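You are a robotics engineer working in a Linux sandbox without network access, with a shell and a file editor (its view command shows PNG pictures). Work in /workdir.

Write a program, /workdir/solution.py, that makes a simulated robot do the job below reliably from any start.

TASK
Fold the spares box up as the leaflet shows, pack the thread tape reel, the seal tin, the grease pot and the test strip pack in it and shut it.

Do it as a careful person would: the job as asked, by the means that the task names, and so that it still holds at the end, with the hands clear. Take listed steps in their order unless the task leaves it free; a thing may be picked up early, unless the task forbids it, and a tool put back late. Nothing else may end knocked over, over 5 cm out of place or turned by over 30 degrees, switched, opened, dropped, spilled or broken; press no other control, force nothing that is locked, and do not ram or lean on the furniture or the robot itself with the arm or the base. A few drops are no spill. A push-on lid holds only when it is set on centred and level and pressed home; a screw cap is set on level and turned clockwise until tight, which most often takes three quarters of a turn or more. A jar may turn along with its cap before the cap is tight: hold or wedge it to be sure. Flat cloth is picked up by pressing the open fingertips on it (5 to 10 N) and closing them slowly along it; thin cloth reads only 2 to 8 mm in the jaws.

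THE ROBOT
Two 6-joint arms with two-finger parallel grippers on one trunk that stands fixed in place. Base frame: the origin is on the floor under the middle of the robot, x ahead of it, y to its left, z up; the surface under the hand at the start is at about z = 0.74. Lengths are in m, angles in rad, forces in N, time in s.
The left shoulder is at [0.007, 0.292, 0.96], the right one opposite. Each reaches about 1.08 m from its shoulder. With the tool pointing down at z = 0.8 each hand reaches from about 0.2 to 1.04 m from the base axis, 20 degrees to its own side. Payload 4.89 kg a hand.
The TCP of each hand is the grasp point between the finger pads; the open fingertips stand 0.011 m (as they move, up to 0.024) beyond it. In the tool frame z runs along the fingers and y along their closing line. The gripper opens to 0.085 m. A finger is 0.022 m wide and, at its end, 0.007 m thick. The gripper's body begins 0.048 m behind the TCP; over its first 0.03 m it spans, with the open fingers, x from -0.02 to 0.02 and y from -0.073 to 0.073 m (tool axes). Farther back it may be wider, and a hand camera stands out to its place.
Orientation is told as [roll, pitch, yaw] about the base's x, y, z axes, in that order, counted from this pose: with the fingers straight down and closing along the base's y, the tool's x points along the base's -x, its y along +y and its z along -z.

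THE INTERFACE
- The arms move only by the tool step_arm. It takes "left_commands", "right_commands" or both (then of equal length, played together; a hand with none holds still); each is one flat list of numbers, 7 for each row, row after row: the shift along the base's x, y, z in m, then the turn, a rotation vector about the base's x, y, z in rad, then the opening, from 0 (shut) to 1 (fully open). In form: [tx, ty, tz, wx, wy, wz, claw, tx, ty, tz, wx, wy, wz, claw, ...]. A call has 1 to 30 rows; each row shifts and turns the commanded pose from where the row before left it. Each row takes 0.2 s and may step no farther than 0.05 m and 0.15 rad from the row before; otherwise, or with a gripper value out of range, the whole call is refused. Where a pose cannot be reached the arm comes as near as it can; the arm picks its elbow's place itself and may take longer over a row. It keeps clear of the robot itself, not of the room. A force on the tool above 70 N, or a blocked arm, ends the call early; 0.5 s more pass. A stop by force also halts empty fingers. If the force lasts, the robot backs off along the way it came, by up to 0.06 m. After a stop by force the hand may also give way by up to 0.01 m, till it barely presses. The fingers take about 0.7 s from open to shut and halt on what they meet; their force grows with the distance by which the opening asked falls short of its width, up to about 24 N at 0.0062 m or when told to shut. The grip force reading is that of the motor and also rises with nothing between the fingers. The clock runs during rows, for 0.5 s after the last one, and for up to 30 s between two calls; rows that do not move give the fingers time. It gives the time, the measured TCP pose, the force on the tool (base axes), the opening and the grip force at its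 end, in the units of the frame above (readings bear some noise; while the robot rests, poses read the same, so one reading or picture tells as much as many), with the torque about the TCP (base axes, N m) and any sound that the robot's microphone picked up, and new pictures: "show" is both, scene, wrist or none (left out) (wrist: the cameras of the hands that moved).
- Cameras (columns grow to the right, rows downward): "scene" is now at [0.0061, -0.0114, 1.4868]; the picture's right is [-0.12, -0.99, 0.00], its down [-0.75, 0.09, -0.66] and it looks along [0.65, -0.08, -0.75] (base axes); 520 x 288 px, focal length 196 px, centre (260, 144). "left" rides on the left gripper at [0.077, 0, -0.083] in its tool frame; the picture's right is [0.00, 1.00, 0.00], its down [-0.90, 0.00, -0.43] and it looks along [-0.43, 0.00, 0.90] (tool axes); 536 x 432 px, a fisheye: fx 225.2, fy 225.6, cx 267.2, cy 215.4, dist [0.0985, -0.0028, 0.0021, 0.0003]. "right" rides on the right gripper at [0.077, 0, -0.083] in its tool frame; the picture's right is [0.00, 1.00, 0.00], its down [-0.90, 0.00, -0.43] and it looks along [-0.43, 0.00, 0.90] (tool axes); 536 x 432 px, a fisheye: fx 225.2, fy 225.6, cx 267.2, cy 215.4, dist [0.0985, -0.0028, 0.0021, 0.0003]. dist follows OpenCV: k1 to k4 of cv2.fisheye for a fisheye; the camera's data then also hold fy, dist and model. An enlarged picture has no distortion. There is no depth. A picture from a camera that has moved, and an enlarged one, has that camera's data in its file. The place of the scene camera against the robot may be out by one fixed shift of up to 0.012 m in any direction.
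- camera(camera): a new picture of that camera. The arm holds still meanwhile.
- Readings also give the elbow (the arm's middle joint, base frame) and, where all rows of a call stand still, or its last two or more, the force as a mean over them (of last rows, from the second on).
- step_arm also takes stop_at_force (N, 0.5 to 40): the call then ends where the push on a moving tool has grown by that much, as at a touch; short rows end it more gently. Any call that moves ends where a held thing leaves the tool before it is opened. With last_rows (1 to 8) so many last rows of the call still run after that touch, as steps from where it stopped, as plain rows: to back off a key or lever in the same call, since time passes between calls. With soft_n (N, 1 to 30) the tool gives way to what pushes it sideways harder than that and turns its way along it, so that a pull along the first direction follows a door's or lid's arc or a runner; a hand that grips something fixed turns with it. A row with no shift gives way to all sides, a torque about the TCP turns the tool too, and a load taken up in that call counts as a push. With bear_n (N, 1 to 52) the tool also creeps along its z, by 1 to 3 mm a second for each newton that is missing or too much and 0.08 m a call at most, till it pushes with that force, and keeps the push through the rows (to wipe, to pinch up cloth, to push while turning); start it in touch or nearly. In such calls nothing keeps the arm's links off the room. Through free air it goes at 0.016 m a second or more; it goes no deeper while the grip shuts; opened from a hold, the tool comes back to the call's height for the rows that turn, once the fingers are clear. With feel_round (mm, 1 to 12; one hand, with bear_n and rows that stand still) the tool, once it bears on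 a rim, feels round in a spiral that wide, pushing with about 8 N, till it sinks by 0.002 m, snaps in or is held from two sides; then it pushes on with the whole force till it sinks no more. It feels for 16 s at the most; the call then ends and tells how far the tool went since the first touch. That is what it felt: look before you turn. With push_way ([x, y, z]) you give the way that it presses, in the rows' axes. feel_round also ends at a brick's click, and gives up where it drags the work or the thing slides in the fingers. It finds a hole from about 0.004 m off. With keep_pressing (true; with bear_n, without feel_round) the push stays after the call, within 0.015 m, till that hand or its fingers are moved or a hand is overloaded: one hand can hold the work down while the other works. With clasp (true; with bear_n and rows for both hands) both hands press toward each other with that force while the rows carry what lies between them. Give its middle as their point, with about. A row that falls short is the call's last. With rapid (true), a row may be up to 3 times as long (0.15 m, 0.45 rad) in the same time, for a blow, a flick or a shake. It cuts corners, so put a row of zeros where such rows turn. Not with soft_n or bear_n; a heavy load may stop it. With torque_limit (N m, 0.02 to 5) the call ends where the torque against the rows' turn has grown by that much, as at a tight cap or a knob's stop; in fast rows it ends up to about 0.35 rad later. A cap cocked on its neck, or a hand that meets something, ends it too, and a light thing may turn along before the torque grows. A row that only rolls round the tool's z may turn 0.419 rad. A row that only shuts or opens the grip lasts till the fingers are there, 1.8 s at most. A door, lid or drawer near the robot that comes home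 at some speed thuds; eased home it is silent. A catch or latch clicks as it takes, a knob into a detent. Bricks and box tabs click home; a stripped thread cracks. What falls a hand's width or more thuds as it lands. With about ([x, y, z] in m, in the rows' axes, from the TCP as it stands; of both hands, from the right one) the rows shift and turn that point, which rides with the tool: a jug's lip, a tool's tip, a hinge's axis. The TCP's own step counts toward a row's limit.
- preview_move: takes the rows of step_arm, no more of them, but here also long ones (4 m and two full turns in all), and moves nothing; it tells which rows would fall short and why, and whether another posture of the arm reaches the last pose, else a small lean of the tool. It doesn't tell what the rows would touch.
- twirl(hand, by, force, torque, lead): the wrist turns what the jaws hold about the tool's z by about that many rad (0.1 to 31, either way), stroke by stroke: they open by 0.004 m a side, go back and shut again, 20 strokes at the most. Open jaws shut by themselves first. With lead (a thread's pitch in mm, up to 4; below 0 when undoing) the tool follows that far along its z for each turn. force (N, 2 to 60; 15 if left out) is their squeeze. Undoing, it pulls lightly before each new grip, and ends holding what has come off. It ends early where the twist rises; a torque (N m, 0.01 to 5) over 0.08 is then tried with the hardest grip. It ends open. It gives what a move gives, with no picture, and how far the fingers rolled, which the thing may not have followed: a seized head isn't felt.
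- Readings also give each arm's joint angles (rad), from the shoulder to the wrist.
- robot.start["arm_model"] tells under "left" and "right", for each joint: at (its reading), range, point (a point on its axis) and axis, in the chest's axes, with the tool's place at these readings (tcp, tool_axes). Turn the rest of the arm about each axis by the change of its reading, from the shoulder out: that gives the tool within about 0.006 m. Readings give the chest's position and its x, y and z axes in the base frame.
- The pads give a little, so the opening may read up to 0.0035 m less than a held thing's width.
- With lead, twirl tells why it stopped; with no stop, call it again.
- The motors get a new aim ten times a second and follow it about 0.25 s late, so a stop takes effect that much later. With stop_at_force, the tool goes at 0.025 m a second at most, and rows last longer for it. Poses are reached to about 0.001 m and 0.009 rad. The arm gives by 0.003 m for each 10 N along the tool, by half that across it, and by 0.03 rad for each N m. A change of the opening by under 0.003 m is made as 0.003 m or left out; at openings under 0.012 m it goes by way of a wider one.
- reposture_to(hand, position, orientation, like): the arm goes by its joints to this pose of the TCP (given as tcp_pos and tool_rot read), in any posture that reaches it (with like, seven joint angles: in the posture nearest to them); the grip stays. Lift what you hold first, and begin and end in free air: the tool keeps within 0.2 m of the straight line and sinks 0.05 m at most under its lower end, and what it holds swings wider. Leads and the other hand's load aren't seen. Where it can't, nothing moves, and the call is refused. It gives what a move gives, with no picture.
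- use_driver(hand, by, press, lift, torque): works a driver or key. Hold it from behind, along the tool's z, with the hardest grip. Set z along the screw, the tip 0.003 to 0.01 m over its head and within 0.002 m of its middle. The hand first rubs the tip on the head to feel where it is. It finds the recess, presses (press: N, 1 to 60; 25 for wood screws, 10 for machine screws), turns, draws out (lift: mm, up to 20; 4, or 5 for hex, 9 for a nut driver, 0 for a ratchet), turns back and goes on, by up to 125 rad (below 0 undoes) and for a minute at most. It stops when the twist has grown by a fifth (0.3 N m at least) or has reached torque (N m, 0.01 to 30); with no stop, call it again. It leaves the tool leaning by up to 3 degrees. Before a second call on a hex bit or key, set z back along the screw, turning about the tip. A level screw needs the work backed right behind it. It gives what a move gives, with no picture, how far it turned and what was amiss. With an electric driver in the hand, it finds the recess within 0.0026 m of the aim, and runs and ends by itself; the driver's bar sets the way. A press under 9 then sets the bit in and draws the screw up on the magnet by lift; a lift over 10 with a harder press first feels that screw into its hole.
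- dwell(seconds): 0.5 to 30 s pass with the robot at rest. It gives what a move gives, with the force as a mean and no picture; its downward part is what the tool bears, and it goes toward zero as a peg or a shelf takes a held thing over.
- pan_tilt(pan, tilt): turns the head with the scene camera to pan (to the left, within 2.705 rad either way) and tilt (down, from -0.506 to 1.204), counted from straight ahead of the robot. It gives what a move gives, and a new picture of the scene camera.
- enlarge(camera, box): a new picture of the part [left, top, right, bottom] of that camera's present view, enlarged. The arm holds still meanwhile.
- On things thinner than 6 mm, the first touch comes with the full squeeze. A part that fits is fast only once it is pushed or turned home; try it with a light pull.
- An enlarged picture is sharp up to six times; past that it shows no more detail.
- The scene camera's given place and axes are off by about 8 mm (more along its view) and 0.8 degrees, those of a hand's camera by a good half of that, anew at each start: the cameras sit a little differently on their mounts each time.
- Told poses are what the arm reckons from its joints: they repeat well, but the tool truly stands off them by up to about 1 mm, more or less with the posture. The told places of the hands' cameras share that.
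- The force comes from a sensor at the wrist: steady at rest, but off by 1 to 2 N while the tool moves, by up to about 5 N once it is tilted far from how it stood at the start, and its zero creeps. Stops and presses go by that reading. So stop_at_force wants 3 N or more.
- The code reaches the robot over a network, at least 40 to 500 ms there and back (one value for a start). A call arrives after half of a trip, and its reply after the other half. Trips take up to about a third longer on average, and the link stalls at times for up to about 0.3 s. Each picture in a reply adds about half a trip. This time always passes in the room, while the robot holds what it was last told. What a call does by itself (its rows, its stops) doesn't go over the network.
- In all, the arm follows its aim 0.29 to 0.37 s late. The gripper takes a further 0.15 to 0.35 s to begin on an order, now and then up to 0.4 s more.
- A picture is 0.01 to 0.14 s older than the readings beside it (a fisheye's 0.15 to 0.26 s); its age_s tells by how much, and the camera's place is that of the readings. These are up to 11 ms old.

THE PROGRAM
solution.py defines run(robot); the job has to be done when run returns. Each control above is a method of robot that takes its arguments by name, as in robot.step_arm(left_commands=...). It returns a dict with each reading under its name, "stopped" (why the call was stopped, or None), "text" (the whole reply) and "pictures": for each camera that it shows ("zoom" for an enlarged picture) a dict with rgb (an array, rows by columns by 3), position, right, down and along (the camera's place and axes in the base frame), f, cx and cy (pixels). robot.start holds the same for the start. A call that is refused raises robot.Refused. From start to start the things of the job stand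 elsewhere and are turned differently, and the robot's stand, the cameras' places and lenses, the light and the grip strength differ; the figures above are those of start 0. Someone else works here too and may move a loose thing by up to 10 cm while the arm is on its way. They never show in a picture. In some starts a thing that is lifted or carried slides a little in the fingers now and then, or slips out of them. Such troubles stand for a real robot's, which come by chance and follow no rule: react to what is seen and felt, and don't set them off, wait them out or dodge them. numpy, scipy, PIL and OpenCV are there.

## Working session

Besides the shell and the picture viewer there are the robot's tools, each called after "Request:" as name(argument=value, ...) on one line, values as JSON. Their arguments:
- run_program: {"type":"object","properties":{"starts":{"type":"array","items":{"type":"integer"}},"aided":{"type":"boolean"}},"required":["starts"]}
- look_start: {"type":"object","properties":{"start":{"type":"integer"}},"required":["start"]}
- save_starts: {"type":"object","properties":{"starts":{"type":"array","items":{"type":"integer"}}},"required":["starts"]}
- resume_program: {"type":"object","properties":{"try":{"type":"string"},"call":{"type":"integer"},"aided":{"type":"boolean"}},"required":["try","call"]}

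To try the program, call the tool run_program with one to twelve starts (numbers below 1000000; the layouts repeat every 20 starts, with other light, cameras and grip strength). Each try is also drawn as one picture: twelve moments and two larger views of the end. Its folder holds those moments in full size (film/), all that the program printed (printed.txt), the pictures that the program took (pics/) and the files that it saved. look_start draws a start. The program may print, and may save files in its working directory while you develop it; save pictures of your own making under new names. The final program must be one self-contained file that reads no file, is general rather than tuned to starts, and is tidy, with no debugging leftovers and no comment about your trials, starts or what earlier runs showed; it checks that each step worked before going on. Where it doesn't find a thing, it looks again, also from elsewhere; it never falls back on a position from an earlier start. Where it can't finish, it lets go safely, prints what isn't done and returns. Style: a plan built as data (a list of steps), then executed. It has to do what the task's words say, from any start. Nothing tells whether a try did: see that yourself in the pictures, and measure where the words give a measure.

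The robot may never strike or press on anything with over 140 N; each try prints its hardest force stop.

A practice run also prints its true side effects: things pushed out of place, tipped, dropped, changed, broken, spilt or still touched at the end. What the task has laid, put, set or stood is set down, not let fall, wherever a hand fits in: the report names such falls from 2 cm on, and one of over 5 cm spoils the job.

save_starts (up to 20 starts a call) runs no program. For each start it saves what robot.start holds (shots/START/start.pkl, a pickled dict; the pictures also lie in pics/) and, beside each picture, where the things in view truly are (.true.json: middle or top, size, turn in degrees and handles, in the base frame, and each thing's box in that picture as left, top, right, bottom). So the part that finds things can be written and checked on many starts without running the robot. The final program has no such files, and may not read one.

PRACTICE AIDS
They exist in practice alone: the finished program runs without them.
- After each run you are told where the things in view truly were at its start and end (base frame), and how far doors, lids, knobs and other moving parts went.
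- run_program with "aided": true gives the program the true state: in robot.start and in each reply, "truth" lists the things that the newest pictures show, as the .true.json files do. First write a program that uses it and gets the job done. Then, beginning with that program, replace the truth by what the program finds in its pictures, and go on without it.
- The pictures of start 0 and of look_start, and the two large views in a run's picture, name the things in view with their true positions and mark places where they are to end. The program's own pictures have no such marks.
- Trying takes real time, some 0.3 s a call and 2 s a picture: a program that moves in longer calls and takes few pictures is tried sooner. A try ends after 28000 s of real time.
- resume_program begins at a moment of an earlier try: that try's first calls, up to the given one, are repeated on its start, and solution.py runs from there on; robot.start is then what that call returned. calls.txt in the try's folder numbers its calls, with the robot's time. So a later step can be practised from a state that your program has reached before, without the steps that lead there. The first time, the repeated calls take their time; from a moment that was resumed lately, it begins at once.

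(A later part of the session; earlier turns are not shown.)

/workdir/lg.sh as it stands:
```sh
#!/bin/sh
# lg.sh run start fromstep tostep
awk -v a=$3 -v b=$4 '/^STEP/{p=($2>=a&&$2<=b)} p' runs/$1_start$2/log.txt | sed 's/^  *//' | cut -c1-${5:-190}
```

Request:
run_program(starts=[402,413,417,410,416,414,406,407], aided=true)

```text
start 402: the program ran to its end; ended at 683 s after 415 calls; force stops 0; side effects: none; picture: runs/065_start402/film.png
truly, at the start (base frame, m): spares box middle [0.604, -0.03, 0.741], turned -102.0 degrees; thread tape reel middle [0.752, -0.375, 0.752], turned 89.0 degrees; spares box inside top [0.605, -0.031, 0.743], turned -102.0 degrees; seal tin middle [0.754, -0.28, 0.753], turned 89.0 degrees; grease pot middle [0.652, -0.373, 0.753], turned 89.0 degrees; test strip pack middle [0.649, -0.278, 0.752], turned 89.0 degrees; goods tray middle [0.683, -0.324, 0.745], turned 89.0 degrees; spares box front wall middle [0.511, -0.01, 0.741], turned to -0.0 degrees (shut 90.0, open 0.0); spares box wall top middle [0.484, -0.005, 0.741], turned to -0.0 degrees (shut 90.0, open 0.0); spares box inner wall middle [0.458, 0.001, 0.741], turned to 0.0 degrees (shut 90.0, open 0.0); spares box left side middle [0.626, 0.072, 0.741], turned to -0.0 degrees (shut 90.0, open 0.0); spares box left front ear middle [0.53, 0.093, 0.741], turned to -0.0 degrees (shut 90.0, open 0.0); spares box right side middle [0.582, -0.133, 0.741], turned to -0.0 degrees (shut 90.0, open 0.0); spares box right front ear middle [0.487, -0.113, 0.741], turned to -0.0 degrees (shut 90.0, open 0.0); spares box back wall middle [0.697, -0.05, 0.741], turned to -0.0 degrees (shut 90.0, open 0.0); spares box left back ear middle [0.718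, 0.052, 0.741], turned to 0.0 degrees (shut 90.0, open 0.0)
truly, at the end (base frame, m): spares box wall top middle [0.609, 0.012, 0.788], turned to 93.3 degrees (shut 90.0, open 0.0); spares box front wall middle [0.609, 0.009, 0.765], turned to 89.4 degrees (shut 90.0, open 0.0); spares box inner wall middle [0.609, 0.016, 0.765], turned to 85.8 degrees (shut 90.0, open 0.0); spares box lid flap middle [0.609, 0.02, 0.764], turned to 85.1 degrees (shut 90.0, open 0.0); spares box left front ear middle [0.557, 0.016, 0.765], turned to 89.6 degrees (shut 90.0, open 0.0); spares box lid middle [0.615, 0.087, 0.786], turned to 94.6 degrees (shut 90.0, open 0.0); spares box left side middle [0.533, 0.087, 0.765], turned to 90.2 degrees (shut 90.0, open 0.0); spares box left lid wing middle [0.54, 0.091, 0.768], turned to 98.5 degrees (shut 90.0, open 0.0); spares box right side middle [0.695, 0.074, 0.765], turned to 89.7 degrees (shut 90.0, open 0.0); spares box right lid wing middle [0.691, 0.079, 0.768], turned to 92.3 degrees (shut 90.0, open 0.0); red tea towel middle [0.836, 0.426, 0.762], its own corners [[0.876, 0.408, 0.741], [0.931, 0.339, 0.784], [0.776, 0.401, 0.741], [0.836, 0.543, 0.741]], 21% lying open; goods tray middle [0.683, -0.324, 0.745], turned 89.0 degrees; spares box back wall middle [0.62, 0.153, 0.765], turned to 87.7 degrees (shut 90.0, open 0.0)
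truly, parts that move: spares box front wall turns from 90 (shut) to 0 (open) degrees: -0 at the start, -0.1 to 90.6 on the way, 89.4 at the end; spares box wall top turns from 90 (shut) to 0 (open) degrees: -0 at the start, -0.1 to 95 on the way, 93.3 at the end; spares box inner wall turns from 90 (shut) to 0 (open) degrees: 0 at the start, 0 to 123.6 on the way, 85.8 at the end; spares box left side turns from 90 (shut) to 0 (open) degrees: -0 at the start, -0 to 145.8 on the way, 90.2 at the end; spares box left front ear turns from 90 (shut) to 0 (open) degrees: -0 at the start, -26.9 to 142.3 on the way, 89.6 at the end; spares box right side turns from 90 (shut) to 0 (open) degrees: -0 at the start, -0 to 142.7 on the way, 89.7 at the end; spares box right front ear turns from 90 (shut) to 0 (open) degrees: -0 at the start, -18.3 to 138.6 on the way, 89.6 at the end; spares box back wall turns from 90 (shut) to 0 (open) degrees: -0 at the start, -0.7 to 90.7 on the way, 87.7 at the end
done 677

start 413: the program ran to its end; ended at 821 s after 450 calls; force stops 0; side effects: none; picture: runs/065_start413/film.png
truly, at the start (base frame, m): spares box middle [0.657, -0.073, 0.741], turned -43.0 degrees; thread tape reel middle [0.704, -0.326, 0.752], turned -134.0 degrees; spares box inside top [0.659, -0.071, 0.743], turned -43.0 degrees; seal tin middle [0.638, -0.394, 0.753], turned -134.0 degrees; grease pot middle [0.776, -0.396, 0.753], turned -134.0 degrees; test strip pack middle [0.713, -0.467, 0.752], turned -134.0 degrees; spares box left side middle [0.58, -0.002, 0.741], turned to 0.0 degrees (shut 90.0, open 0.0); spares box left front ear middle [0.514, -0.074, 0.741], turned to -0.0 degrees (shut 90.0, open 0.0); spares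 box left back ear middle [0.644, 0.068, 0.741], turned to 0.0 degrees (shut 90.0, open 0.0); spares box front wall middle [0.593, -0.143, 0.741], turned to -0.0 degrees (shut 90.0, open 0.0); spares box back wall middle [0.722, -0.003, 0.741], turned to -0.0 degrees (shut 90.0, open 0.0); spares box wall top middle [0.575, -0.163, 0.741], turned to -0.0 degrees (shut 90.0, open 0.0); spares box inner wall middle [0.557, -0.182, 0.741], turned to 0.0 degrees (shut 90.0, open 0.0); spares box left lid wing middle [0.715, 0.13, 0.741], turned to 0.0 degrees (shut 90.0, open 0.0); spares box lid middle [0.783, 0.064, 0.741], turned to 0.0 degrees (shut 90.0, open 0.0); spares box right side middle [0.735, -0.144, 0.741], turned to -0.0 degrees (shut 90.0, open 0.0)
truly, at the end (base frame, m): spares box middle [0.665, 0.013, 0.741], turned 1.0 degrees; spares box wall top middle [0.666, -0.055, 0.788], turned to 93.0 degrees (shut 90.0, open 0.0); spares box front wall middle [0.666, -0.058, 0.765], turned to 89.4 degrees (shut 90.0, open 0.0); spares box inner wall middle [0.666, -0.051, 0.765], turned to 86.1 degrees (shut 90.0, open 0.0); spares box lid flap middle [0.666, -0.047, 0.765], turned to 85.3 degrees (shut 90.0, open 0.0); spares box lid middle [0.664, 0.02, 0.786], turned to 94.3 degrees (shut 90.0, open 0.0); spares box left side middle [0.583, 0.012, 0.765], turned to 89.9 degrees (shut 90.0, open 0.0); spares box right side middle [0.746, 0.015, 0.765], turned to 89.7 degrees (shut 90.0, open 0.0); spares box left lid wing middle [0.589, 0.017, 0.768], turned to 93.9 degrees (shut 90.0, open 0.0); goods tray middle [0.719, -0.411, 0.745], turned -134.0 degrees; spares box back wall middle [0.663, 0.086, 0.765], turned to 87.6 degrees (shut 90.0, open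 0.0); red tea towel middle [0.936, 0.426, 0.762], its own corners [[0.976, 0.408, 0.741], [1.031, 0.339, 0.784], [0.876, 0.401, 0.741], [0.936, 0.543, 0.741]], 21% lying open
truly, parts that move: spares box left side turns from 90 (shut) to 0 (open) degrees: 0 at the start, 0 to 145.9 on the way, 89.9 at the end; spares box left front ear turns from 90 (shut) to 0 (open) degrees: -0 at the start, -27.2 to 142.6 on the way, 89.6 at the end; spares box left back ear turns from 90 (shut) to 0 (open) degrees: 0 at the start, -27.1 to 162 on the way, 90.8 at the end; spares box front wall turns from 90 (shut) to 0 (open) degrees: -0 at the start, -0.1 to 90.6 on the way, 89.4 at the end; spares box back wall turns from 90 (shut) to 0 (open) degrees: -0 at the start, -0.8 to 90.7 on the way, 87.6 at the end; spares box wall top turns from 90 (shut) to 0 (open) degrees: -0 at the start, -0 to 94.8 on the way, 93 at the end; spares box inner wall turns from 90 (shut) to 0 (open) degrees: 0 at the start, 0 to 124 on the way, 86.1 at the end; spares box left lid wing turns from 90 (shut) to 0 (open) degrees: 0 at the start, 0 to 160.1 on the way, 93.9 at the end
fold the near side: the near side stands at 49 degrees
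done 814

start 417: the program ran to its end; ended at 649 s after 424 calls; force stops 0; side effects: none; picture: runs/065_start417/film.png
truly, at the start (base frame, m): spares box middle [0.785, -0.015, 0.741], turned 41.0 degrees; thread tape reel middle [0.715, -0.282, 0.752], turned -135.0 degrees; spares box inside top [0.783, -0.013, 0.743], turned 41.0 degrees; seal tin middle [0.648, -0.349, 0.753], turned -135.0 degrees; grease pot middle [0.786, -0.352, 0.753], turned -135.0 degrees; test strip pack middle [0.722, -0.423, 0.752], turned -135.0 degrees; spares box left lid wing middle [0.59, 0.067, 0.741], turned to 0.0 degrees (shut 90.0, open 0.0); spares box lid middle [0.664, 0.126, 0.741], turned to 0.0 degrees (shut 90.0, open 0.0); spares box left back ear middle [0.643, -0.011, 0.741], turned to 0.0 degrees (shut 90.0, open 0.0); spares box lid flap middle [0.608, 0.191, 0.741], turned to 0.0 degrees (shut 90.0, open 0.0); spares box back wall middle [0.723, 0.058, 0.741], turned to -0.0 degrees (shut 90.0, open 0.0); spares box right lid wing middle [0.734, 0.19, 0.741], turned to 0.0 degrees (shut 90.0, open 0.0); spares box left side middle [0.705, -0.083, 0.741], turned to -0.0 degrees (shut 90.0, open 0.0); spares box right back ear middle [0.803, 0.126, 0.741], turned to 0.0 degrees (shut 90.0, open 0.0); spares box right side middle [0.864, 0.054, 0.741], turned to -0.0 degrees (shut 90.0, open 0.0); spares box left front ear middle [0.768, -0.157, 0.741], turned to -0.0 degrees (shut 90.0, open 0.0)
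truly, at the end (base frame, m): spares box middle [0.691, 0.024, 0.741], turned 4.0 degrees; spares box wall top middle [0.695, -0.045, 0.789], turned to 89.7 degrees (shut 90.0, open 0.0); spares box front wall middle [0.696, -0.048, 0.765], turned to 89.4 degrees (shut 90.0, open 0.0); spares box inner wall middle [0.695, -0.041, 0.765], turned to 89.4 degrees (shut 90.0, open 0.0); spares box lid flap middle [0.695, -0.036, 0.767], turned to 86.0 degrees (shut 90.0, open 0.0); spares box lid middle [0.69, 0.031, 0.787], turned to 93.6 degrees (shut 90.0, open 0.0); goods tray middle [0.729, -0.367, 0.745], turned -135.0 degrees; spares box left lid wing middle [0.616, 0.023, 0.769], turned to 95.6 degrees (shut 90.0, open 0.0); spares box left side middle [0.61, 0.018, 0.765], turned to 90.1 degrees (shut 90.0, open 0.0); spares box right side middle [0.772, 0.029, 0.765], turned to 89.5 degrees (shut 90.0, open 0.0); spares box back wall middle [0.686, 0.096, 0.765], turned to 87.5 degrees (shut 90.0, open 0.0); red tea towel middle [0.936, 0.526, 0.762], its own corners [[0.976, 0.508, 0.741], [1.031, 0.439, 0.784], [0.876, 0.501, 0.741], [0.936, 0.643, 0.741]], 21% lying open
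truly, parts that move: spares box left lid wing turns from 90 (shut) to 0 (open) degrees: 0 at the start, 0 to 163.8 on the way, 95.6 at the end; spares box lid turns from 90 (shut) to 0 (open) degrees: 0 at the start, -0.5 to 93.6 on the way, 93.6 at the end; spares box left back ear turns from 90 (shut) to 0 (open) degrees: 0 at the start, -27.9 to 159.5 on the way, 90.4 at the end; spares box lid flap turns from 90 (shut) to 0 (open) degrees: 0 at the start, 0 to 121.6 on the way, 86 at the end; spares box back wall turns from 90 (shut) to 0 (open) degrees: -0 at the start, -0.7 to 90.7 on the way, 87.5 at the end; spares box right lid wing turns from 90 (shut) to 0 (open) degrees: 0 at the start, 0 to 159.7 on the way, 93.2 at the end; spares box left side turns from 90 (shut) to 0 (open) degrees: -0 at the start, -0 to 146.2 on the way, 90.1 at the end; spares box right back ear turns from 90 (shut) to 0 (open) degrees: 0 at the start, -14.7 to 162.8 on the way, 90.6 at the end
pack the test strip pack: the test strip pack is not in the hand
done 643

start 410: the program ran to its end; ended at 664 s after 423 calls; force stops 0; side effects: none; picture: runs/065_start410/film.png
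truly, at the start (base frame, m): spares box middle [0.501, 0.083, 0.741], turned -59.0 degrees; thread tape reel middle [0.645, -0.332, 0.752], turned 97.0 degrees; spares box inside top [0.503, 0.084, 0.743], turned -59.0 degrees; seal tin middle [0.634, -0.238, 0.753], turned 97.0 degrees; grease pot middle [0.546, -0.344, 0.753], turned 97.0 degrees; test strip pack middle [0.53, -0.25, 0.752], turned 97.0 degrees; spares box back wall middle [0.583, 0.132, 0.741], turned to -0.0 degrees (shut 90.0, open 0.0); spares box lid middle [0.661, 0.178, 0.741], turned to 0.0 degrees (shut 90.0, open 0.0); spares box right back ear middle [0.636, 0.041, 0.741], turned to 0.0 degrees (shut 90.0, open 0.0); spares box right lid wing middle [0.711, 0.098, 0.741], turned to 0.0 degrees (shut 90.0, open 0.0); spares box left back ear middle [0.529, 0.222, 0.741], turned to 0.0 degrees (shut 90.0, open 0.0); spares box left lid wing middle [0.615, 0.261, 0.741], turned to 0.0 degrees (shut 90.0, open 0.0); spares box right side middle [0.555, -0.007, 0.741], turned to -0.0 degrees (shut 90.0, open 0.0); spares box left side middle [0.448, 0.174, 0.741], turned to 0.0 degrees (shut 90.0, open 0.0); spares box lid flap middle [0.734, 0.221, 0.741], turned to 0.0 degrees (shut 90.0, open 0.0); spares box front wall middle [0.419, 0.035, 0.741], turned to -0.0 degrees (shut 90.0, open 0.0)
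truly, at the end (base frame, m): spares box wall top middle [0.599, 0.029, 0.788], turned to 93.2 degrees (shut 90.0, open 0.0); spares box front wall middle [0.599, 0.026, 0.765], turned to 89.4 degrees (shut 90.0, open 0.0); spares box inner wall middle [0.599, 0.033, 0.765], turned to 86.0 degrees (shut 90.0, open 0.0); spares box lid flap middle [0.599, 0.038, 0.765], turned to 85.3 degrees (shut 90.0, open 0.0); spares box left front ear middle [0.547, 0.029, 0.765], turned to 89.6 degrees (shut 90.0, open 0.0); spares box lid middle [0.598, 0.105, 0.786], turned to 94.3 degrees (shut 90.0, open 0.0); goods tray middle [0.57, -0.291, 0.745], turned 97.0 degrees; spares box right side middle [0.68, 0.098, 0.765], turned to 89.7 degrees (shut 90.0, open 0.0); spares box left lid wing middle [0.523, 0.102, 0.768], turned to 96.3 degrees (shut 90.0, open 0.0); spares box left side middle [0.517, 0.097, 0.765], turned to 90.0 degrees (shut 90.0, open 0.0); spares box right lid wing middle [0.674, 0.103, 0.768], turned to 93.7 degrees (shut 90.0, open 0.0); red tea towel middle [0.786, 0.526, 0.762], its own corners [[0.826, 0.508, 0.741], [0.881, 0.439, 0.784], [0.726, 0.501, 0.741], [0.786, 0.643, 0.741]], 21% lying open; spares box back wall middle [0.598, 0.171, 0.765], turned to 87.6 degrees (shut 90.0, open 0.0); box leaflet middle [0.982, 0.051, 0.873], turned -96.0 degrees
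truly, parts that move: spares box back wall turns from 90 (shut) to 0 (open) degrees: -0 at the start, -0.7 to 90.7 on the way, 87.6 at the end; spares box lid turns from 90 (shut) to 0 (open) degrees: 0 at the start, -0.4 to 94.3 on the way, 94.3 at the end; spares box right back ear turns from 90 (shut) to 0 (open) degrees: 0 at the start, -19.4 to 159.5 on the way, 91 at the end; spares box right lid wing turns from 90 (shut) to 0 (open) degrees: 0 at the start, 0 to 160.3 on the way, 93.7 at the end; spares box left back ear turns from 90 (shut) to 0 (open) degrees: 0 at the start, -20.5 to 163.3 on the way, 91.2 at the end; spares box left lid wing turns from 90 (shut) to 0 (open) degrees: 0 at the start, 0 to 164.5 on the way, 96.3 at the end; spares box right side turns from 90 (shut) to 0 (open) degrees: -0 at the start, -0 to 143.1 on the way, 89.7 at the end; spares box left side turns from 90 (shut) to 0 (open) degrees: 0 at the start, 0 to 143.5 on the way, 90 at the end
done 659

start 416: the program ran to its end; ended at 664 s after 405 calls; force stops 0; side effects: none; picture: runs/065_start416/film.png
truly, at the start (base frame, m): spares box middle [0.762, 0.096, 0.741], turned 20.0 degrees; thread tape reel middle [0.648, -0.197, 0.752], turned -132.0 degrees; spares box inside top [0.761, 0.098, 0.743], turned 20.0 degrees; seal tin middle [0.585, -0.268, 0.753], turned -132.0 degrees; grease pot middle [0.723, -0.263, 0.753], turned -132.0 degrees; test strip pack middle [0.663, -0.338, 0.752], turned -132.0 degrees; spares box left back ear middle [0.631, 0.149, 0.741], turned to 0.0 degrees (shut 90.0, open 0.0); spares box left lid wing middle [0.608, 0.24, 0.741], turned to 0.0 degrees (shut 90.0, open 0.0); spares box left side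 middle [0.663, 0.06, 0.741], turned to -0.0 degrees (shut 90.0, open 0.0); spares box back wall middle [0.729, 0.186, 0.741], turned to -0.0 degrees (shut 90.0, open 0.0); spares box lid middle [0.698, 0.27, 0.741], turned to 0.0 degrees (shut 90.0, open 0.0); spares box lid flap middle [0.668, 0.35, 0.741], turned to 0.0 degrees (shut 90.0, open 0.0); goods tray middle [0.667, -0.281, 0.745], turned -132.0 degrees; spares box left front ear middle [0.697, -0.031, 0.741], turned to -0.0 degrees (shut 90.0, open 0.0); spares box right lid wing middle [0.786, 0.306, 0.741], turned to 0.0 degrees (shut 90.0, open 0.0); spares box right back ear middle [0.828, 0.221, 0.741], turned to 0.0 degrees (shut 90.0, open 0.0)
truly, at the end (base frame, m): spares box middle [0.634, 0.126, 0.741], turned 4.0 degrees; spares box wall top middle [0.639, 0.058, 0.788], turned to 93.3 degrees (shut 90.0, open 0.0); spares box front wall middle [0.639, 0.054, 0.765], turned to 89.4 degrees (shut 90.0, open 0.0); spares box inner wall middle [0.638, 0.062, 0.765], turned to 85.8 degrees (shut 90.0, open 0.0); spares box lid flap middle [0.638, 0.066, 0.764], turned to 85.1 degrees (shut 90.0, open 0.0); spares box left front ear middle [0.587, 0.054, 0.765], turned to 89.6 degrees (shut 90.0, open 0.0); spares box lid middle [0.634, 0.133, 0.786], turned to 94.5 degrees (shut 90.0, open 0.0); spares box right side middle [0.716, 0.132, 0.765], turned to 89.7 degrees (shut 90.0, open 0.0); spares box left side middle [0.553, 0.121, 0.765], turned to 90.1 degrees (shut 90.0, open 0.0); spares box left lid wing middle [0.559, 0.126, 0.768], turned to 97.7 degrees (shut 90.0, open 0.0); goods tray middle [0.667, -0.281, 0.745], turned -132.0 degrees; spares box back wall middle [0.629, 0.199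, 0.765], turned to 87.6 degrees (shut 90.0, open 0.0); red tea towel middle [0.886, 0.526, 0.762], its own corners [[0.926, 0.508, 0.741], [0.981, 0.439, 0.784], [0.826, 0.501, 0.741], [0.886, 0.643, 0.741]], 21% lying open
truly, parts that move: spares box left back ear turns from 90 (shut) to 0 (open) degrees: 0 at the start, -24.1 to 161.4 on the way, 90.6 at the end; spares box left lid wing turns from 90 (shut) to 0 (open) degrees: 0 at the start, 0 to 166.8 on the way, 97.7 at the end; spares box left side turns from 90 (shut) to 0 (open) degrees: -0 at the start, -0 to 144.8 on the way, 90.1 at the end; spares box back wall turns from 90 (shut) to 0 (open) degrees: -0 at the start, -0.6 to 90.7 on the way, 87.6 at the end; spares box lid turns from 90 (shut) to 0 (open) degrees: 0 at the start, -0.5 to 94.5 on the way, 94.5 at the end; spares box lid flap turns from 90 (shut) to 0 (open) degrees: 0 at the start, 0 to 118.6 on the way, 85.1 at the end; spares box left front ear turns from 90 (shut) to 0 (open) degrees: -0 at the start, -24.1 to 142.7 on the way, 89.6 at the end; spares box right lid wing turns from 90 (shut) to 0 (open) degrees: 0 at the start, 0 to 163.1 on the way, 95.4 at the end
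done 658

start 414: the program ran to its end; ended at 796 s after 405 calls; force stops 0; side effects: none; picture: runs/065_start414/film.png
truly, at the start (base frame, m): spares box middle [0.516, 0.036, 0.741], turned -43.0 degrees; thread tape reel middle [0.609, -0.39, 0.752], turned 59.0 degrees; spares box inside top [0.518, 0.037, 0.743], turned -43.0 degrees; seal tin middle [0.658, -0.308, 0.753], turned 59.0 degrees; grease pot middle [0.524, -0.339, 0.753], turned 59.0 degrees; test strip pack middle [0.568, -0.255, 0.752], turned 59.0 degrees; goods tray middle [0.575, -0.311, 0.745], turned 59.0 degrees; spares box right side middle [0.593, -0.036, 0.741], turned to -0.0 degrees (shut 90.0, open 0.0); spares box back wall middle [0.581, 0.105, 0.741], turned to -0.0 degrees (shut 90.0, open 0.0); spares box right back ear middle [0.658, 0.034, 0.741], turned to 0.0 degrees (shut 90.0, open 0.0); spares box front wall middle [0.452, -0.034, 0.741], turned to -0.0 degrees (shut 90.0, open 0.0); spares box right front ear middle [0.527, -0.107, 0.741], turned to -0.0 degrees (shut 90.0, open 0.0); spares box wall top middle [0.433, -0.054, 0.741], turned to -0.0 degrees (shut 90.0, open 0.0); spares box left side middle [0.439, 0.107, 0.741], turned to -0.0 degrees (shut 90.0, open 0.0); spares box left back ear middle [0.504, 0.176, 0.741], turned to 0.0 degrees (shut 90.0, open 0.0); spares box lid middle [0.642, 0.171, 0.741], turned to 0.0 degrees (shut 90.0, open 0.0)
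truly, at the end (base frame, m): spares box middle [0.552, 0.081, 0.741], turned -5.0 degrees; spares box wall top middle [0.547, 0.013, 0.788], turned to 92.9 degrees (shut 90.0, open 0.0); spares box front wall middle [0.547, 0.01, 0.765], turned to 89.4 degrees (shut 90.0, open 0.0); spares box inner wall middle [0.547, 0.017, 0.765], turned to 86.2 degrees (shut 90.0, open 0.0); spares box lid flap middle [0.548, 0.021, 0.766], turned to 85.6 degrees (shut 90.0, open 0.0); spares box left front ear middle [0.495, 0.017, 0.765], turned to 89.6 degrees (shut 90.0, open 0.0); spares box lid middle [0.553, 0.088, 0.787], turned to 94.1 degrees (shut 90.0, open 0.0); spares box left lid wing middle [0.478, 0.092, 0.769], turned to 95.8 degrees (shut 90.0, open 0.0); spares box right side middle [0.634, 0.075, 0.765], turned to 89.7 degrees (shut 90.0, open 0.0); spares box right lid wing middle [0.629, 0.08, 0.769], turned to 93.3 degrees (shut 90.0, open 0.0); spares box left side middle [0.471, 0.088, 0.765], turned to 90.2 degrees (shut 90.0, open 0.0); goods tray middle [0.575, -0.311, 0.745], turned 59.0 degrees; red tea towel middle [0.736, 0.525, 0.762], its own corners [[0.777, 0.507, 0.741], [0.831, 0.438, 0.784], [0.676, 0.501, 0.741], [0.737, 0.642, 0.741]], 21% lying open; spares box back wall middle [0.558, 0.154, 0.765], turned to 87.6 degrees (shut 90.0, open 0.0); box leaflet middle [0.961, -0.031, 0.873], turned -89.0 degrees
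truly, parts that move: spares box right side turns from 90 (shut) to 0 (open) degrees: -0 at the start, -0 to 141.8 on the way, 89.7 at the end; spares box back wall turns from 90 (shut) to 0 (open) degrees: -0 at the start, -0.6 to 90.7 on the way, 87.6 at the end; spares box right back ear turns from 90 (shut) to 0 (open) degrees: 0 at the start, -15.7 to 163.1 on the way, 90.9 at the end; spares box front wall turns from 90 (shut) to 0 (open) degrees: -0 at the start, -0 to 90.6 on the way, 89.4 at the end; spares box right front ear turns from 90 (shut) to 0 (open) degrees: -0 at the start, -15.8 to 142.8 on the way, 89.6 at the end; spares box wall top turns from 90 (shut) to 0 (open) degrees: -0 at the start, -0 to 95.1 on the way, 92.9 at the end; spares box left side turns from 90 (shut) to 0 (open) degrees: -0 at the start, -0 to 146.6 on the way, 90.2 at the end; spares box left back ear turns from 90 (shut) to 0 (open) degrees: 0 at the start, -27.9 to 159.6 on the way, 91 at the end
done 789

start 406: the program ran to its end; ended at 643 s after 425 calls; force stops 0; side effects: none; picture: runs/065_start406/film.png
truly, at the start (base frame, m): spares box middle [0.487, 0.057, 0.741], turned -81.0 degrees; thread tape reel middle [0.434, -0.355, 0.752], turned -44.0 degrees; spares box inside top [0.488, 0.057, 0.743], turned -81.0 degrees; seal tin middle [0.502, -0.421, 0.753], turned -44.0 degrees; grease pot middle [0.503, -0.283, 0.753], turned -44.0 degrees; test strip pack middle [0.575, -0.345, 0.752], turned -44.0 degrees; goods tray middle [0.518, -0.339, 0.745], turned -44.0 degrees; spares box back wall middle [0.581, 0.071, 0.741], turned to -0.0 degrees (shut 90.0, open 0.0); spares box right back ear middle [0.596, -0.033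, 0.741], turned to 0.0 degrees (shut 90.0, open 0.0); spares box right side middle [0.502, -0.047, 0.741], turned to -0.0 degrees (shut 90.0, open 0.0); spares box lid middle [0.67, 0.085, 0.741], turned to 0.0 degrees (shut 90.0, open 0.0); spares box right lid wing middle [0.687, -0.009, 0.741], turned to 0.0 degrees (shut 90.0, open 0.0); spares box left back ear middle [0.565, 0.175, 0.741], turned to 0.0 degrees (shut 90.0, open 0.0); spares box left side middle [0.471, 0.161, 0.741], turned to -0.0 degrees (shut 90.0, open 0.0); spares box front wall middle [0.392, 0.043, 0.741], turned to -0.0 degrees (shut 90.0, open 0.0); spares box left lid wing middle [0.659, 0.179, 0.741], turned to 0.0 degrees (shut 90.0, open 0.0)
truly, at the end (base frame, m): spares box middle [0.55, 0.045, 0.741], turned -6.0 degrees; spares box wall top middle [0.543, -0.023, 0.788], turned to 91.9 degrees (shut 90.0, open 0.0); spares box front wall middle [0.543, -0.026, 0.765], turned to 89.4 degrees (shut 90.0, open 0.0); spares box inner wall middle [0.543, -0.019, 0.765], turned to 87.3 degrees (shut 90.0, open 0.0); spares box lid flap middle [0.544, -0.015, 0.765], turned to 85.2 degrees (shut 90.0, open 0.0); spares box left front ear middle [0.491, -0.017, 0.765], turned to 89.6 degrees (shut 90.0, open 0.0); spares box lid middle [0.55, 0.052, 0.786], turned to 94.5 degrees (shut 90.0, open 0.0); goods tray middle [0.518, -0.339, 0.745], turned -44.0 degrees; spares box left side middle [0.469, 0.054, 0.765], turned to 89.9 degrees (shut 90.0, open 0.0); spares box left lid wing middle [0.476, 0.058, 0.768], turned to 96.3 degrees (shut 90.0, open 0.0); spares box right side middle [0.631, 0.037, 0.765], turned to 89.6 degrees (shut 90.0, open 0.0); spares box right lid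 wing middle [0.626, 0.042, 0.768], turned to 91.9 degrees (shut 90.0, open 0.0); red tea towel middle [0.736, 0.526, 0.762], its own corners [[0.776, 0.508, 0.741], [0.831, 0.439, 0.784], [0.676, 0.501, 0.741], [0.736, 0.643, 0.741]], 21% lying open; spares box back wall middle [0.557, 0.118, 0.765], turned to 87.5 degrees (shut 90.0, open 0.0)
truly, parts that move: spares box back wall turns from 90 (shut) to 0 (open) degrees: -0 at the start, -0.6 to 90.7 on the way, 87.5 at the end; spares box right back ear turns from 90 (shut) to 0 (open) degrees: 0 at the start, -17.2 to 161.3 on the way, 89.4 at the end; spares box right side turns from 90 (shut) to 0 (open) degrees: -0 at the start, -0 to 142.3 on the way, 89.6 at the end; spares box lid turns from 90 (shut) to 0 (open) degrees: 0 at the start, -0.6 to 94.5 on the way, 94.5 at the end; spares box right lid wing turns from 90 (shut) to 0 (open) degrees: 0 at the start, 0 to 157.5 on the way, 91.9 at the end; spares box left back ear turns from 90 (shut) to 0 (open) degrees: 0 at the start, -27.9 to 160.1 on the way, 89.9 at the end; spares box left side turns from 90 (shut) to 0 (open) degrees: -0 at the start, -0 to 146.6 on the way, 89.9 at the end; spares box front wall turns from 90 (shut) to 0 (open) degrees: -0 at the start, -0 to 90.6 on the way, 89.4 at the end
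done 638

start 407: the program ran to its end; ended at 704 s after 444 calls; force stops 0; side effects: none; picture: runs/065_start407/film.png
truly, at the start (base frame, m): spares box middle [0.54, 0.067, 0.741], turned -30.0 degrees; thread tape reel middle [0.696, -0.301, 0.752], turned 171.0 degrees; spares box inside top [0.541, 0.069, 0.743], turned -30.0 degrees; seal tin middle [0.602, -0.286, 0.753], turned 171.0 degrees; grease pot middle [0.68, -0.4, 0.753], turned 171.0 degrees; test strip pack middle [0.585, -0.39, 0.752], turned 171.0 degrees; goods tray middle [0.635, -0.362, 0.745], turned 171.0 degrees; spares box right side middle [0.631, 0.015, 0.741], turned to -0.0 degrees (shut 90.0, open 0.0); spares box front wall middle [0.492, -0.016, 0.741], turned to -0.0 degrees (shut 90.0, open 0.0); spares box right front ear middle [0.582, -0.07, 0.741], turned to -0.0 degrees (shut 90.0, open 0.0); spares box wall top middle [0.479, -0.039, 0.741], turned to -0.0 degrees (shut 90.0, open 0.0); spares box back wall middle [0.587, 0.15, 0.741], turned to -0.0 degrees (shut 90.0, open 0.0); spares box inner wall middle [0.466, -0.062, 0.741], turned to 0.0 degrees (shut 90.0, open 0.0); spares box right back ear middle [0.678, 0.097, 0.741], turned to 0.0 degrees (shut 90.0, open 0.0); spares box left side middle [0.449, 0.12, 0.741], turned to -0.0 degrees (shut 90.0, open 0.0); spares box left front ear middle [0.4, 0.035, 0.741], turned to -0.0 degrees (shut 90.0, open 0.0)
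truly, at the end (base frame, m): spares box middle [0.636, 0.058, 0.741], turned 1.0 degrees; spares box wall top middle [0.637, -0.011, 0.788], turned to 92.6 degrees (shut 90.0, open 0.0); spares box front wall middle [0.637, -0.014, 0.765], turned to 89.4 degrees (shut 90.0, open 0.0); spares box inner wall middle [0.637, -0.007, 0.765], turned to 86.5 degrees (shut 90.0, open 0.0); spares box lid flap middle [0.637, -0.003, 0.764], turned to 85.0 degrees (shut 90.0, open 0.0); spares box left front ear middle [0.585, -0.012, 0.765], turned to 89.6 degrees (shut 90.0, open 0.0); spares box lid middle [0.635, 0.065, 0.786], turned to 94.7 degrees (shut 90.0, open 0.0); spares box right side middle [0.717, 0.06, 0.765], turned to 89.7 degrees (shut 90.0, open 0.0); spares box left side middle [0.554, 0.056, 0.765], turned to 90.0 degrees (shut 90.0, open 0.0); spares box right lid wing middle [0.712, 0.064, 0.768], turned to 91.6 degrees (shut 90.0, open 0.0); spares box left lid wing middle [0.56, 0.061, 0.768], turned to 94.4 degrees (shut 90.0, open 0.0); goods tray middle [0.635, -0.362, 0.745], turned 171.0 degrees; red tea towel middle [0.836, 0.475, 0.762], its own corners [[0.877, 0.457, 0.741], [0.931, 0.388, 0.784], [0.776, 0.451, 0.741], [0.837, 0.592, 0.741]], 21% lying open; spares box back wall middle [0.634, 0.13, 0.765], turned to 87.6 degrees (shut 90.0, open 0.0); box leaflet middle [1.039, 0.014, 0.873], turned -97.0 degrees
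truly, parts that move: spares box right side turns from 90 (shut) to 0 (open) degrees: -0 at the start, -0 to 143.5 on the way, 89.7 at the end; spares box front wall turns from 90 (shut) to 0 (open) degrees: -0 at the start, -0 to 90.6 on the way, 89.4 at the end; spares box right front ear turns from 90 (shut) to 0 (open) degrees: -0 at the start, -20.4 to 141.2 on the way, 89.6 at the end; spares box wall top turns from 90 (shut) to 0 (open) degrees: -0 at the start, -0 to 94.9 on the way, 92.6 at the end; spares box back wall turns from 90 (shut) to 0 (open) degrees: -0 at the start, -1.1 to 90.7 on the way, 87.6 at the end; spares box inner wall turns from 90 (shut) to 0 (open) degrees: 0 at the start, 0 to 124.3 on the way, 86.5 at the end; spares box right back ear turns from 90 (shut) to 0 (open) degrees: 0 at the start, -20.3 to 160.4 on the way, 90.6 at the end; spares box left side turns from 90 (shut) to 0 (open) degrees: -0 at the start, -0 to 143.7 on the way, 90 at the end
pack the test strip pack: the test strip pack is not in the hand
done 698
```

```bash
cd /workdir && cp -r src keep/src_v2b; ./lg.sh 065 413 3 3 150 | head -24; for s in 417 407; do echo $s; ./lg.sh 065 $s 20 20 130; done; for s in 402 413 417 410 416 414 406 407; do echo -n "$s: "; ./lg.sh 065 $s 13 18 | grep -o "^look\[[^]]*\]" | sed 's/look//; s/0\././g; s/ //g' | tr -d '\n'; echo; ./lg.sh 065 $s 14 14 | grep -o "LID=[-0-9]*" | sort -t= -k2 -n | tail -1;  ./lg.sh 065 $s 18 18 | grep -o "tilt [^ ]*" | tr '\n' ' '; echo; done
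```

```text
STEP 3 fold the near side #30 t38
look[0.88, 0.9] #34 at 674 20 1 tilt 0/0.0 err 0.3 -0.9 -0.2
#36 R[-2.8,-24.1,8.4] F[0,0,33] o0.0
#37 R[-2.8,-24.1,8.4] F[-1,0,46] o0.0
look[0.82, 0.83] #40 at 674 19 1 tilt 0/False err 0.4 0.1 -0.2
#43 L[-147.3,-21.6,0.3] F[-2,2,6] o0.0
#44 L[-139.7,-22.2,0.2] F[-17,-1,4] o0.0
#45 L[-139.5,-22.2,0.2] F[-20,0,5] o0.0
#46 L[-139.4,-22.0,1.1] F[-19,0,0] o0.0
#47 L[-123.1,-21.9,35.7] F[-10,2,6] o0.0
look[0.58, 0.57] #52 at 675 19 1 tilt 0/False err -0.2 -0.2 -0.4 LS=22
#54 L[-64.9,22.8,21.4] F[-8,0,8] o0.0
look[0.43, 0.51] #58 at 675 19 1 tilt 0/False err 0.5 -0.3 -0.4 LS=85(49) LFE=-11(0) LBE=-11(0)
look[0.74, 0.77] #67 at 675 20 0 tilt 0/False err 0.4 -0.3 0.5 LFE=-11(0) LBE~0
417
STEP 20 pack the test strip pack #313 t478
#324 L[-3.8,300.1,170.7] F[0,-2,2] o85.2g0
look[0.48, 0.53] #329 at 691 28 4 tilt 0/False err -0.8 -1.0 0.1 LFE=90(80) RFE=90(79) LBE~87 BW~34 LID=-0(3)
#339 R[-46.7,-370.1,7.4] F[0,0,1] o35.6g5
#340 R[-46.0,-370.4,35.3] F[0,0,0] o35.6g6
look[0.49, 0.56] #343 at 691 28 4 tilt 0/False err -0.6 -0.4 0.1 LFE=90(79) RFE~77 LBE=90 WT~84 BW=37
#344 R[29.8,-20.5,67.5] F[0,0,0] o35.6g5
#346 R[30.1,-20.2,31.8] F[0,0,1] o35.6g6
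| 347 stopped in row 6 (right hand): the force on the tool changed by as much as was asked; the commanded pose now lies on the row
#347 R[30.0,-20.3,5.8] F[-1,0,1] o35.6g5
end[0.49, 0.56] #351 at 691 28 4 tilt 0/False err -0.6 -0.4 0.1 LFE=90(79) RFE=90(77) LBE~87 WT=90(84) LID~3
item [ 30. -20.  11.] tilt 0 yaw 94.0 seen err [-1. -1.]
407
STEP 20 pack the test strip pack #323 t516
look[0.53, 0.57] #342 at 635 63 1 tilt 0/False err 0.4 0.0 0.5 LFE=90(81) RFE=90(82) WT=93(80) BW~33 LID=-0(4)
#353 R[-16.6,-403.3,7.5] F[0,0,0] o35.6g8
#354 R[-16.8,-403.2,35.6] F[0,0,-1] o35.6g9
look[0.62, 0.65] #357 at 635 63 1 tilt 0/False err 0.7 0.4 0.5 LFE~81 RFE~83 WT~79 BW=36
#358 R[30.2,-20.8,67.8] F[0,0,0] o35.6g9
#360 R[30.2,-21.7,31.3] F[0,0,0] o35.6g9
| 361 stopped in row 6 (right hand): the force on the tool changed by as much as was asked; the commanded pose now lies on the row
#361 R[30.4,-21.8,6.4] F[-1,0,1] o35.6g9
end[0.62, 0.65] #365 at 635 63 1 tilt 0/False err 0.7 0.4 0.5 LFE=90(81) RFE=90(83) WT=93(79) LID~4
item [ 30. -22.  11.] tilt 0 yaw 91.0 seen err [-0.  1.]
402: [.63,.66][.59,.62][.41,.62][.59,.65][.54,.57][.48,.39][.38,.41][.21,.54][.46,.52][.42,.48][.53,.56][.5,.55][.39,.43][.47,.47][.44,.52][.39,.48]
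LID=8
tilt 37/True tilt 0/False 
413: [.62,.67][.63,.66][.44,.66][.63,.65][.55,.58][.42,.33,.05,.03,.53,.42,.33][.36,.38][.27,.52][.45,.48][.49,.5][.55,.57][.52,.54][.51,.54][.48,.48][.53,.6][.43,.49]
LID=8
tilt 37/True tilt 0/False 
417: [.59,.64][.56,.6][.36,.59][.62,.65][.55,.56][.46,.37][.37,.43][.31,.56][.48,.51][.52,.54][.51,.53][.49,.57][.4,.46][.43,.45][.55,.62][.43,.53]
LID=9
tilt 37/True tilt 0/False 
410: [.64,.69][.62,.67][.49,.47][.47,.5][.43,.45][.41,.47][.48,.65][.34,.55][.46,.51][.49,.53][.57,.58][.55,.57][.49,.5][.48,.49][.53,.58][.43,.56]
LID=8
tilt 36/True tilt 0/False 
416: [.65,.68][.59,.63][.42,.5][.5,.59][.5,.56][.48,.46][.41,.48][.26,.58][.43,.46][.43,.5][.56,.57][.59,.59][.44,.44][.46,.46][.5,.58][.39,.5]
LID=8
tilt 37/True tilt 0/False 
414: [.55,.61][.57,.61][.39,.43][.43,.66][.52,.56][.41,.45][.55,.62][.28,.49][.44,.51][.47,.48][.54,.55][.53,.57][.45,.48][.44,.46][.49,.54][.41,.49]
LID=9
tilt 37/True tilt 0/False 
406: [.62,.66][.61,.64][.37,.66][.61,.61][.49,.53][.41,.36][.39,.44][.2,.3,.06,.08,.16,.19,.3][.34,.51][.45,.49][.52,.54][.47,.56][.41,.46][.42,.45][.53,.57][.39,.52]
LID=9
tilt 36/True tilt 0/False 
407: [.62,.68][.63,.67][.45,.62][.6,.63][.54,.57][.49,.43][.48,.51][.19,.37][.46,.5][.55,.55][.61,.59][.51,.6][.49,.5][.51,.52][.58,.62][.45,.58]
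LID=9
tilt 37/True tilt 0/False 
```

```bash
cd /workdir && for s in 402 413 417 410 406 407; do echo "$s:"; ./lg.sh 065 $s 14 14 | grep "^look" | tail -1 | sed 's/at [-0-9 ]*//'; ./lg.sh 065 $s 15 15 | grep "^look" | head -3 | sed 's/at [-0-9 ]*//'; done; sed -n '/^def edge_matches/,/^def learn_cast/p' src/b_vision.py | head -5; grep -n "^def \|^class " src/b_vision.py; sed -n '/^def fit_box/,/^def search_box/p;/^def scan_creases/,/^# ---/p' src/b_vision.py
```

```text
402:
look[0.48, 0.39] #226 tilt 0/False err 0.5 0.1 -1.1 RFE=90(82) WT=94(82) BW=42(38)
look[0.38, 0.41] #230 tilt 0/False err 0.2 0.8 -0.9 LFE~84 RFE~82 WT=94(80)
look[0.21, 0.54] #236 tilt 37/True err -0.7 -0.8 -0.5 WT~80 BW=37
look[0.46, 0.52] #248 tilt 37/True err -0.5 -0.8 -0.0 LW=25
413:
look[0.42, 0.33, 0.05, 0.03, 0.53, 0.42, 0.33] #250 tilt 0/False err 0.3 0.8 -0.3 BW=42(35)
look[0.36, 0.38] #254 tilt 0/False err 0.8 0.7 -0.1 LFE~86 RFE~85 FW~86 IW~89
look[0.27, 0.52] #260 tilt 37/True err -0.5 -1.2 -0.3 FW~90 BW=37
look[0.45, 0.48] #272 tilt 37/True err -1.6 -0.8 -0.3 LW=21
417:
look[0.46, 0.37] #217 tilt 0/False err 0.1 -0.4 -0.6 RFE=90(80) BW=42
look[0.37, 0.43] #221 tilt 0/False err -0.2 -1.0 -0.6 LFE~83 RFE~80
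look[0.31, 0.56] #227 tilt 37/True err -1.0 -1.7 -0.7 BW=37
look[0.48, 0.51] #239 tilt 37/True err -0.8 -1.2 0.1 LW=20
410:
look[0.41, 0.47] #225 tilt 0/False err 0.0 2.1 -0.3 WT=93(83) BW=41(36)
look[0.48, 0.65] #229 tilt 0/False err -0.2 0.9 0.1 LFE~84 RFE~82 FW~85 WT=93(81) LID=0
look[0.34, 0.55] #235 tilt 36/True err -1.2 -0.6 -0.3 FW~88 WT~81 BW=36
look[0.46, 0.51] #247 tilt 36/True err -1.6 -0.3 0.5 LW=19
406:
look[0.41, 0.36] #224 tilt 0/False err 0.1 0.0 -0.4 WT=92(82) BW=41
look[0.39, 0.44] #228 tilt 0/False err 0.3 1.5 0.0 LFE~86 RFE~85 FW~85 WT=92(80)
look[0.2, 0.3, 0.06, 0.08, 0.16, 0.19, 0.3] #235 tilt 36/True err -0.9 -0.8 -1.0 WT~80 BW=36
look[0.34, 0.51] #247 tilt 36/True err -1.3 -0.9 0.0 LFE~83 FW~88 LW=23
407:
look[0.49, 0.43] #224 tilt 0/False err 0.4 -0.3 0.3 BW=42
look[0.48, 0.51] #228 tilt 0/False err 0.5 1.3 0.5 LFE~85 RFE~86 FW~86 LID=0(-5)
look[0.19, 0.37] #234 tilt 37/True err -0.7 -0.6 0.1 FW~88 BW=37
look[0.46, 0.5] #246 tilt 37/True err -0.4 -0.2 0.1 LW=21
3:class Camera:
10:class View:
55:class Outline:
118:def fit_box(views, box, spreads, reaches=(5, 3, 2), errors=()):
150:def search_box(view, box, middle, half, yaws, step=4.0):
167:def scan_creases(views, box, creases):
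189:def colour_mask(view, hue, saturation):
195:def learn_cast(view, box):
203:def edge_field(image):
210:def top_shape(item, yaw, step, shift, scale):
221:def find_item(view, item, middle, half, foot):
241:def find_mat(view):
249:class Eyes:
def fit_box(views, box, spreads, reaches=(5, 3, 2), errors=()):
    """Fit the named numbers of the box, and the given camera errors, to the edges in the views.

    `spreads` tells how far each number may be off. Returns the box and the share of its edges
    that were found.
    """
    box, names = dict(box), list(spreads)
    values = np.concatenate([[box[n] for n in names], *errors])
    prior = np.concatenate([values[:len(names)], np.zeros(6 * len(errors))])
    stiffness = 2.0 / np.array([*spreads.values(), *[8, 8, 8, 0.8, 0.8, 0.8] * len(errors)])

    def adopt(v):
        box.update(zip(names, v))
        for error, part in zip(errors, v[len(names):].reshape(-1, 6)):
            error[:] = part
        frames = panel_frames(box)
        return np.concatenate([outline.offsets(frames) for outline in outlines])

    for reach in reaches:
        outlines = [Outline(view, box) for view in views]
        seen, trust = (np.concatenate(a) for a in zip(*[outline.match(reach) for outline in outlines]))
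        slopes = np.array([adopt(values + 0.05 * e) / 0.05 for e in np.eye(len(values))]).T
        step = np.zeros(len(values))
        for scale in reach * np.array([1, 0.6, 0.4, 0.3, 0.3]):
            weights = trust / (1 + ((seen - slopes @ step) / scale) ** 2) ** 2
            step = np.linalg.solve(slopes.T * weights @ slopes + np.diag(stiffness ** 2),
                                   slopes.T @ (weights * seen) + stiffness ** 2 * (prior - values))
        values = values + step
        misses = seen - adopt(values)
    return box, np.sum(trust * (np.abs(misses) < 1.2)) / max(len(trust), 1)


def search_box(view, box, middle, half, yaws, step=4.0):
def scan_creases(views, box, creases):
    """The angles of the creases at which the edges of their panels, and of those on them, show best."""
    names = [name for name, panel in PANELS.items() if name in creases or panel.parent in creases]
    angles = range(-3, int(box[creases[0]]) + 31, 3) if len(creases) == 1 else range(0, 101, 4)
    states = (dict(zip(creases, choice)) for choice in itertools.product(angles, repeat=len(creases)))
    return max(states, key=lambda state: sum(Outline(view, {**box, **state}, names).evidence() for view in views))


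# `size` is the width that the jaws take, the length and the height, and `squeeze` how far under
# that width they are told to shut. `hue` is the range of hues of the item's top. `place` is its
# spot in the box and `spin` the hand's spin as it is set down there.
Item = namedtuple("Item", "size squeeze hue place spin")
ITEMS = {
    "seal tin": Item((46, 46, 18), 5, (335, 375), (-34, -27), 90),
    "test strip pack": Item((36, 70, 17), 3, (105, 158), (30, -21), 0),
    "thread tape reel": Item((52, 52, 17), 4, (205, 245), (-29, 28), 90),
    "grease pot": Item((40, 40, 19), 4, (42, 72), (35, 28), 90),
}
Sighting = namedtuple("Sighting", "point yaw score")
MAT_DEPTH = 345


def colour_mask(view, hue, saturation):
    hsv = cv2.cvtColor(view.rgb, cv2.COLOR_RGB2HSV)
    in_range = ((hsv[..., 0] - hue[0]) % 360 < hue[1] - hue[0]) & (hsv[..., 2] > 30)
    return np.float32(in_range * np.clip(0.5 + (hsv[..., 1] - saturation) / 0.3, 0, 1))


def learn_cast(view, box):
    """Read the camera's colour cast off the white floor of the box."""
    floor = view.from_above(np.float32(view.data["rgb"]), (box["x"], box["y"]), (60, 60), 4, CARD)[0].reshape(-1, 3)
    floor = floor[floor.min(axis=1) > 90]
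    if len(floor) > 50:
        view.camera.cast = np.median(floor / floor.mean(axis=1, keepdims=True), axis=0)


def edge_field(image):
    """Each cell's edge as a vector at twice its angle, so that either contrast counts alike."""
    gradient = cv2.Sobel(image, -1, 1, 0) + 1j * cv2.Sobel(image, -1, 0, 1)
    field = np.nan_to_num(np.sum(gradient ** 2, axis=2)) / (np.nansum(np.abs(gradient) ** 2, axis=2) + 90 ** 2)
    return np.float32(np.dstack([field.real, field.imag]))


def top_shape(item, yaw, step, shift, scale):
    """The item's top, turned, shifted and scaled, as the distance of each cell from its outline."""
    width, length = item.size[:2]
    cells = int((0.55 * length + 20) / step)
    y, x = step * np.mgrid[-cells:cells + 1, -cells:cells + 1]
    x, y = (x - shift[0]) / scale, (y - shift[1]) / scale
    if width == length:
        return np.hypot(x, y) - width / 2
    return np.maximum(abs(x * cos(yaw) + y * sin(yaw)) - length / 2, abs(y * cos(yaw) - x * sin(yaw)) - width / 2)


def find_item(view, item, middle, half, foot):
    """Where the item's outlines and the colour of its top fit the picture best, or None."""
    step, eye = 1.0 if half < 200 else 2.0, view.pose()[0]
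    image, grid = view.from_above(view.rgb, middle[:2], (half + 60,) * 2, step, foot + item.size[2])
    edges = edge_field(image)
    paint = np.nan_to_num(view.sample(colour_mask(view, item.hue, 0.42), view.project(grid)))
    depths = np.linspace(0, item.size[2] / (eye[2] - foot), 6)
    sightings = []
    for yaw in range(0, 180, 3) if item.size[0] != item.size[1] else [0]:
        slices = [top_shape(item, yaw, step, depth * (eye[:2] - middle[:2]), 1 - depth) for depth in depths]
        top, body = slices[0], np.min(slices, axis=0)
        outline = edge_field(np.float32(100 * np.clip(np.dstack([top, top, body]) / step, -0.5, 0.5)))
        inside, around = (top < 0) * 0.5 + (body < 0), (body > 1) & (body < 7)
        shape = cv2.matchTemplate(edges, outline / np.linalg.norm(outline, axis=2).sum(), cv2.TM_CCORR)
        colour = cv2.matchTemplate(paint, np.float32(inside / inside.sum() - around / around.sum()), cv2.TM_CCORR)
        _, score, _, (col, row) = cv2.minMaxLoc((shape + colour) * (colour > 0.1))
        sightings.append(Sighting(grid[row + len(top) // 2, col + len(top) // 2], yaw, score))
    return max((seen for seen in sightings if seen.score > 0.65), key=lambda seen: seen.score, default=None)


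def find_mat(view):
    """The middle of the green cutting mat along x, or None."""
    mask, grid = view.from_above(colour_mask(view, (148, 178), 0.2), (650, 0), (400, 330), 4, 0)
    green = np.minimum(np.sum(mask > 0.5, axis=0), 25) / 25
    cover = np.convolve(green, np.ones(MAT_DEPTH // 4), "same") / (MAT_DEPTH // 4)
    return grid[0, np.argmax(cover), 0] if cover.max() > 0.45 else None


class Eyes:
    """Takes pictures with the three cameras."""

    def __init__(self, robot):
        self.robot = robot
        self.cameras = {name: Camera() for name in ("scene", *HANDS)}
        self.overview = self.view("scene")

    def view(self, camera):
        return View(self.robot.camera(camera=camera)["pictures"][camera], self.cameras[camera])

    def close_up(self, point, half_width):
        """The scene camera's enlarged picture of the surroundings of a world point."""
        size = np.array(self.overview.white.shape[::-1])
        half = self.overview.data["f"] * half_width / np.linalg.norm(point - self.overview.told_eye) * size / size[0]
        middle = np.clip(self.overview.project(point), half, size - half)
        part = [int(edge) for edge in (*(middle - half), *(middle + half))]
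        return View(self.robot.enlarge(camera="scene", box=part)["pictures"]["zoom"], self.cameras["scene"])
```

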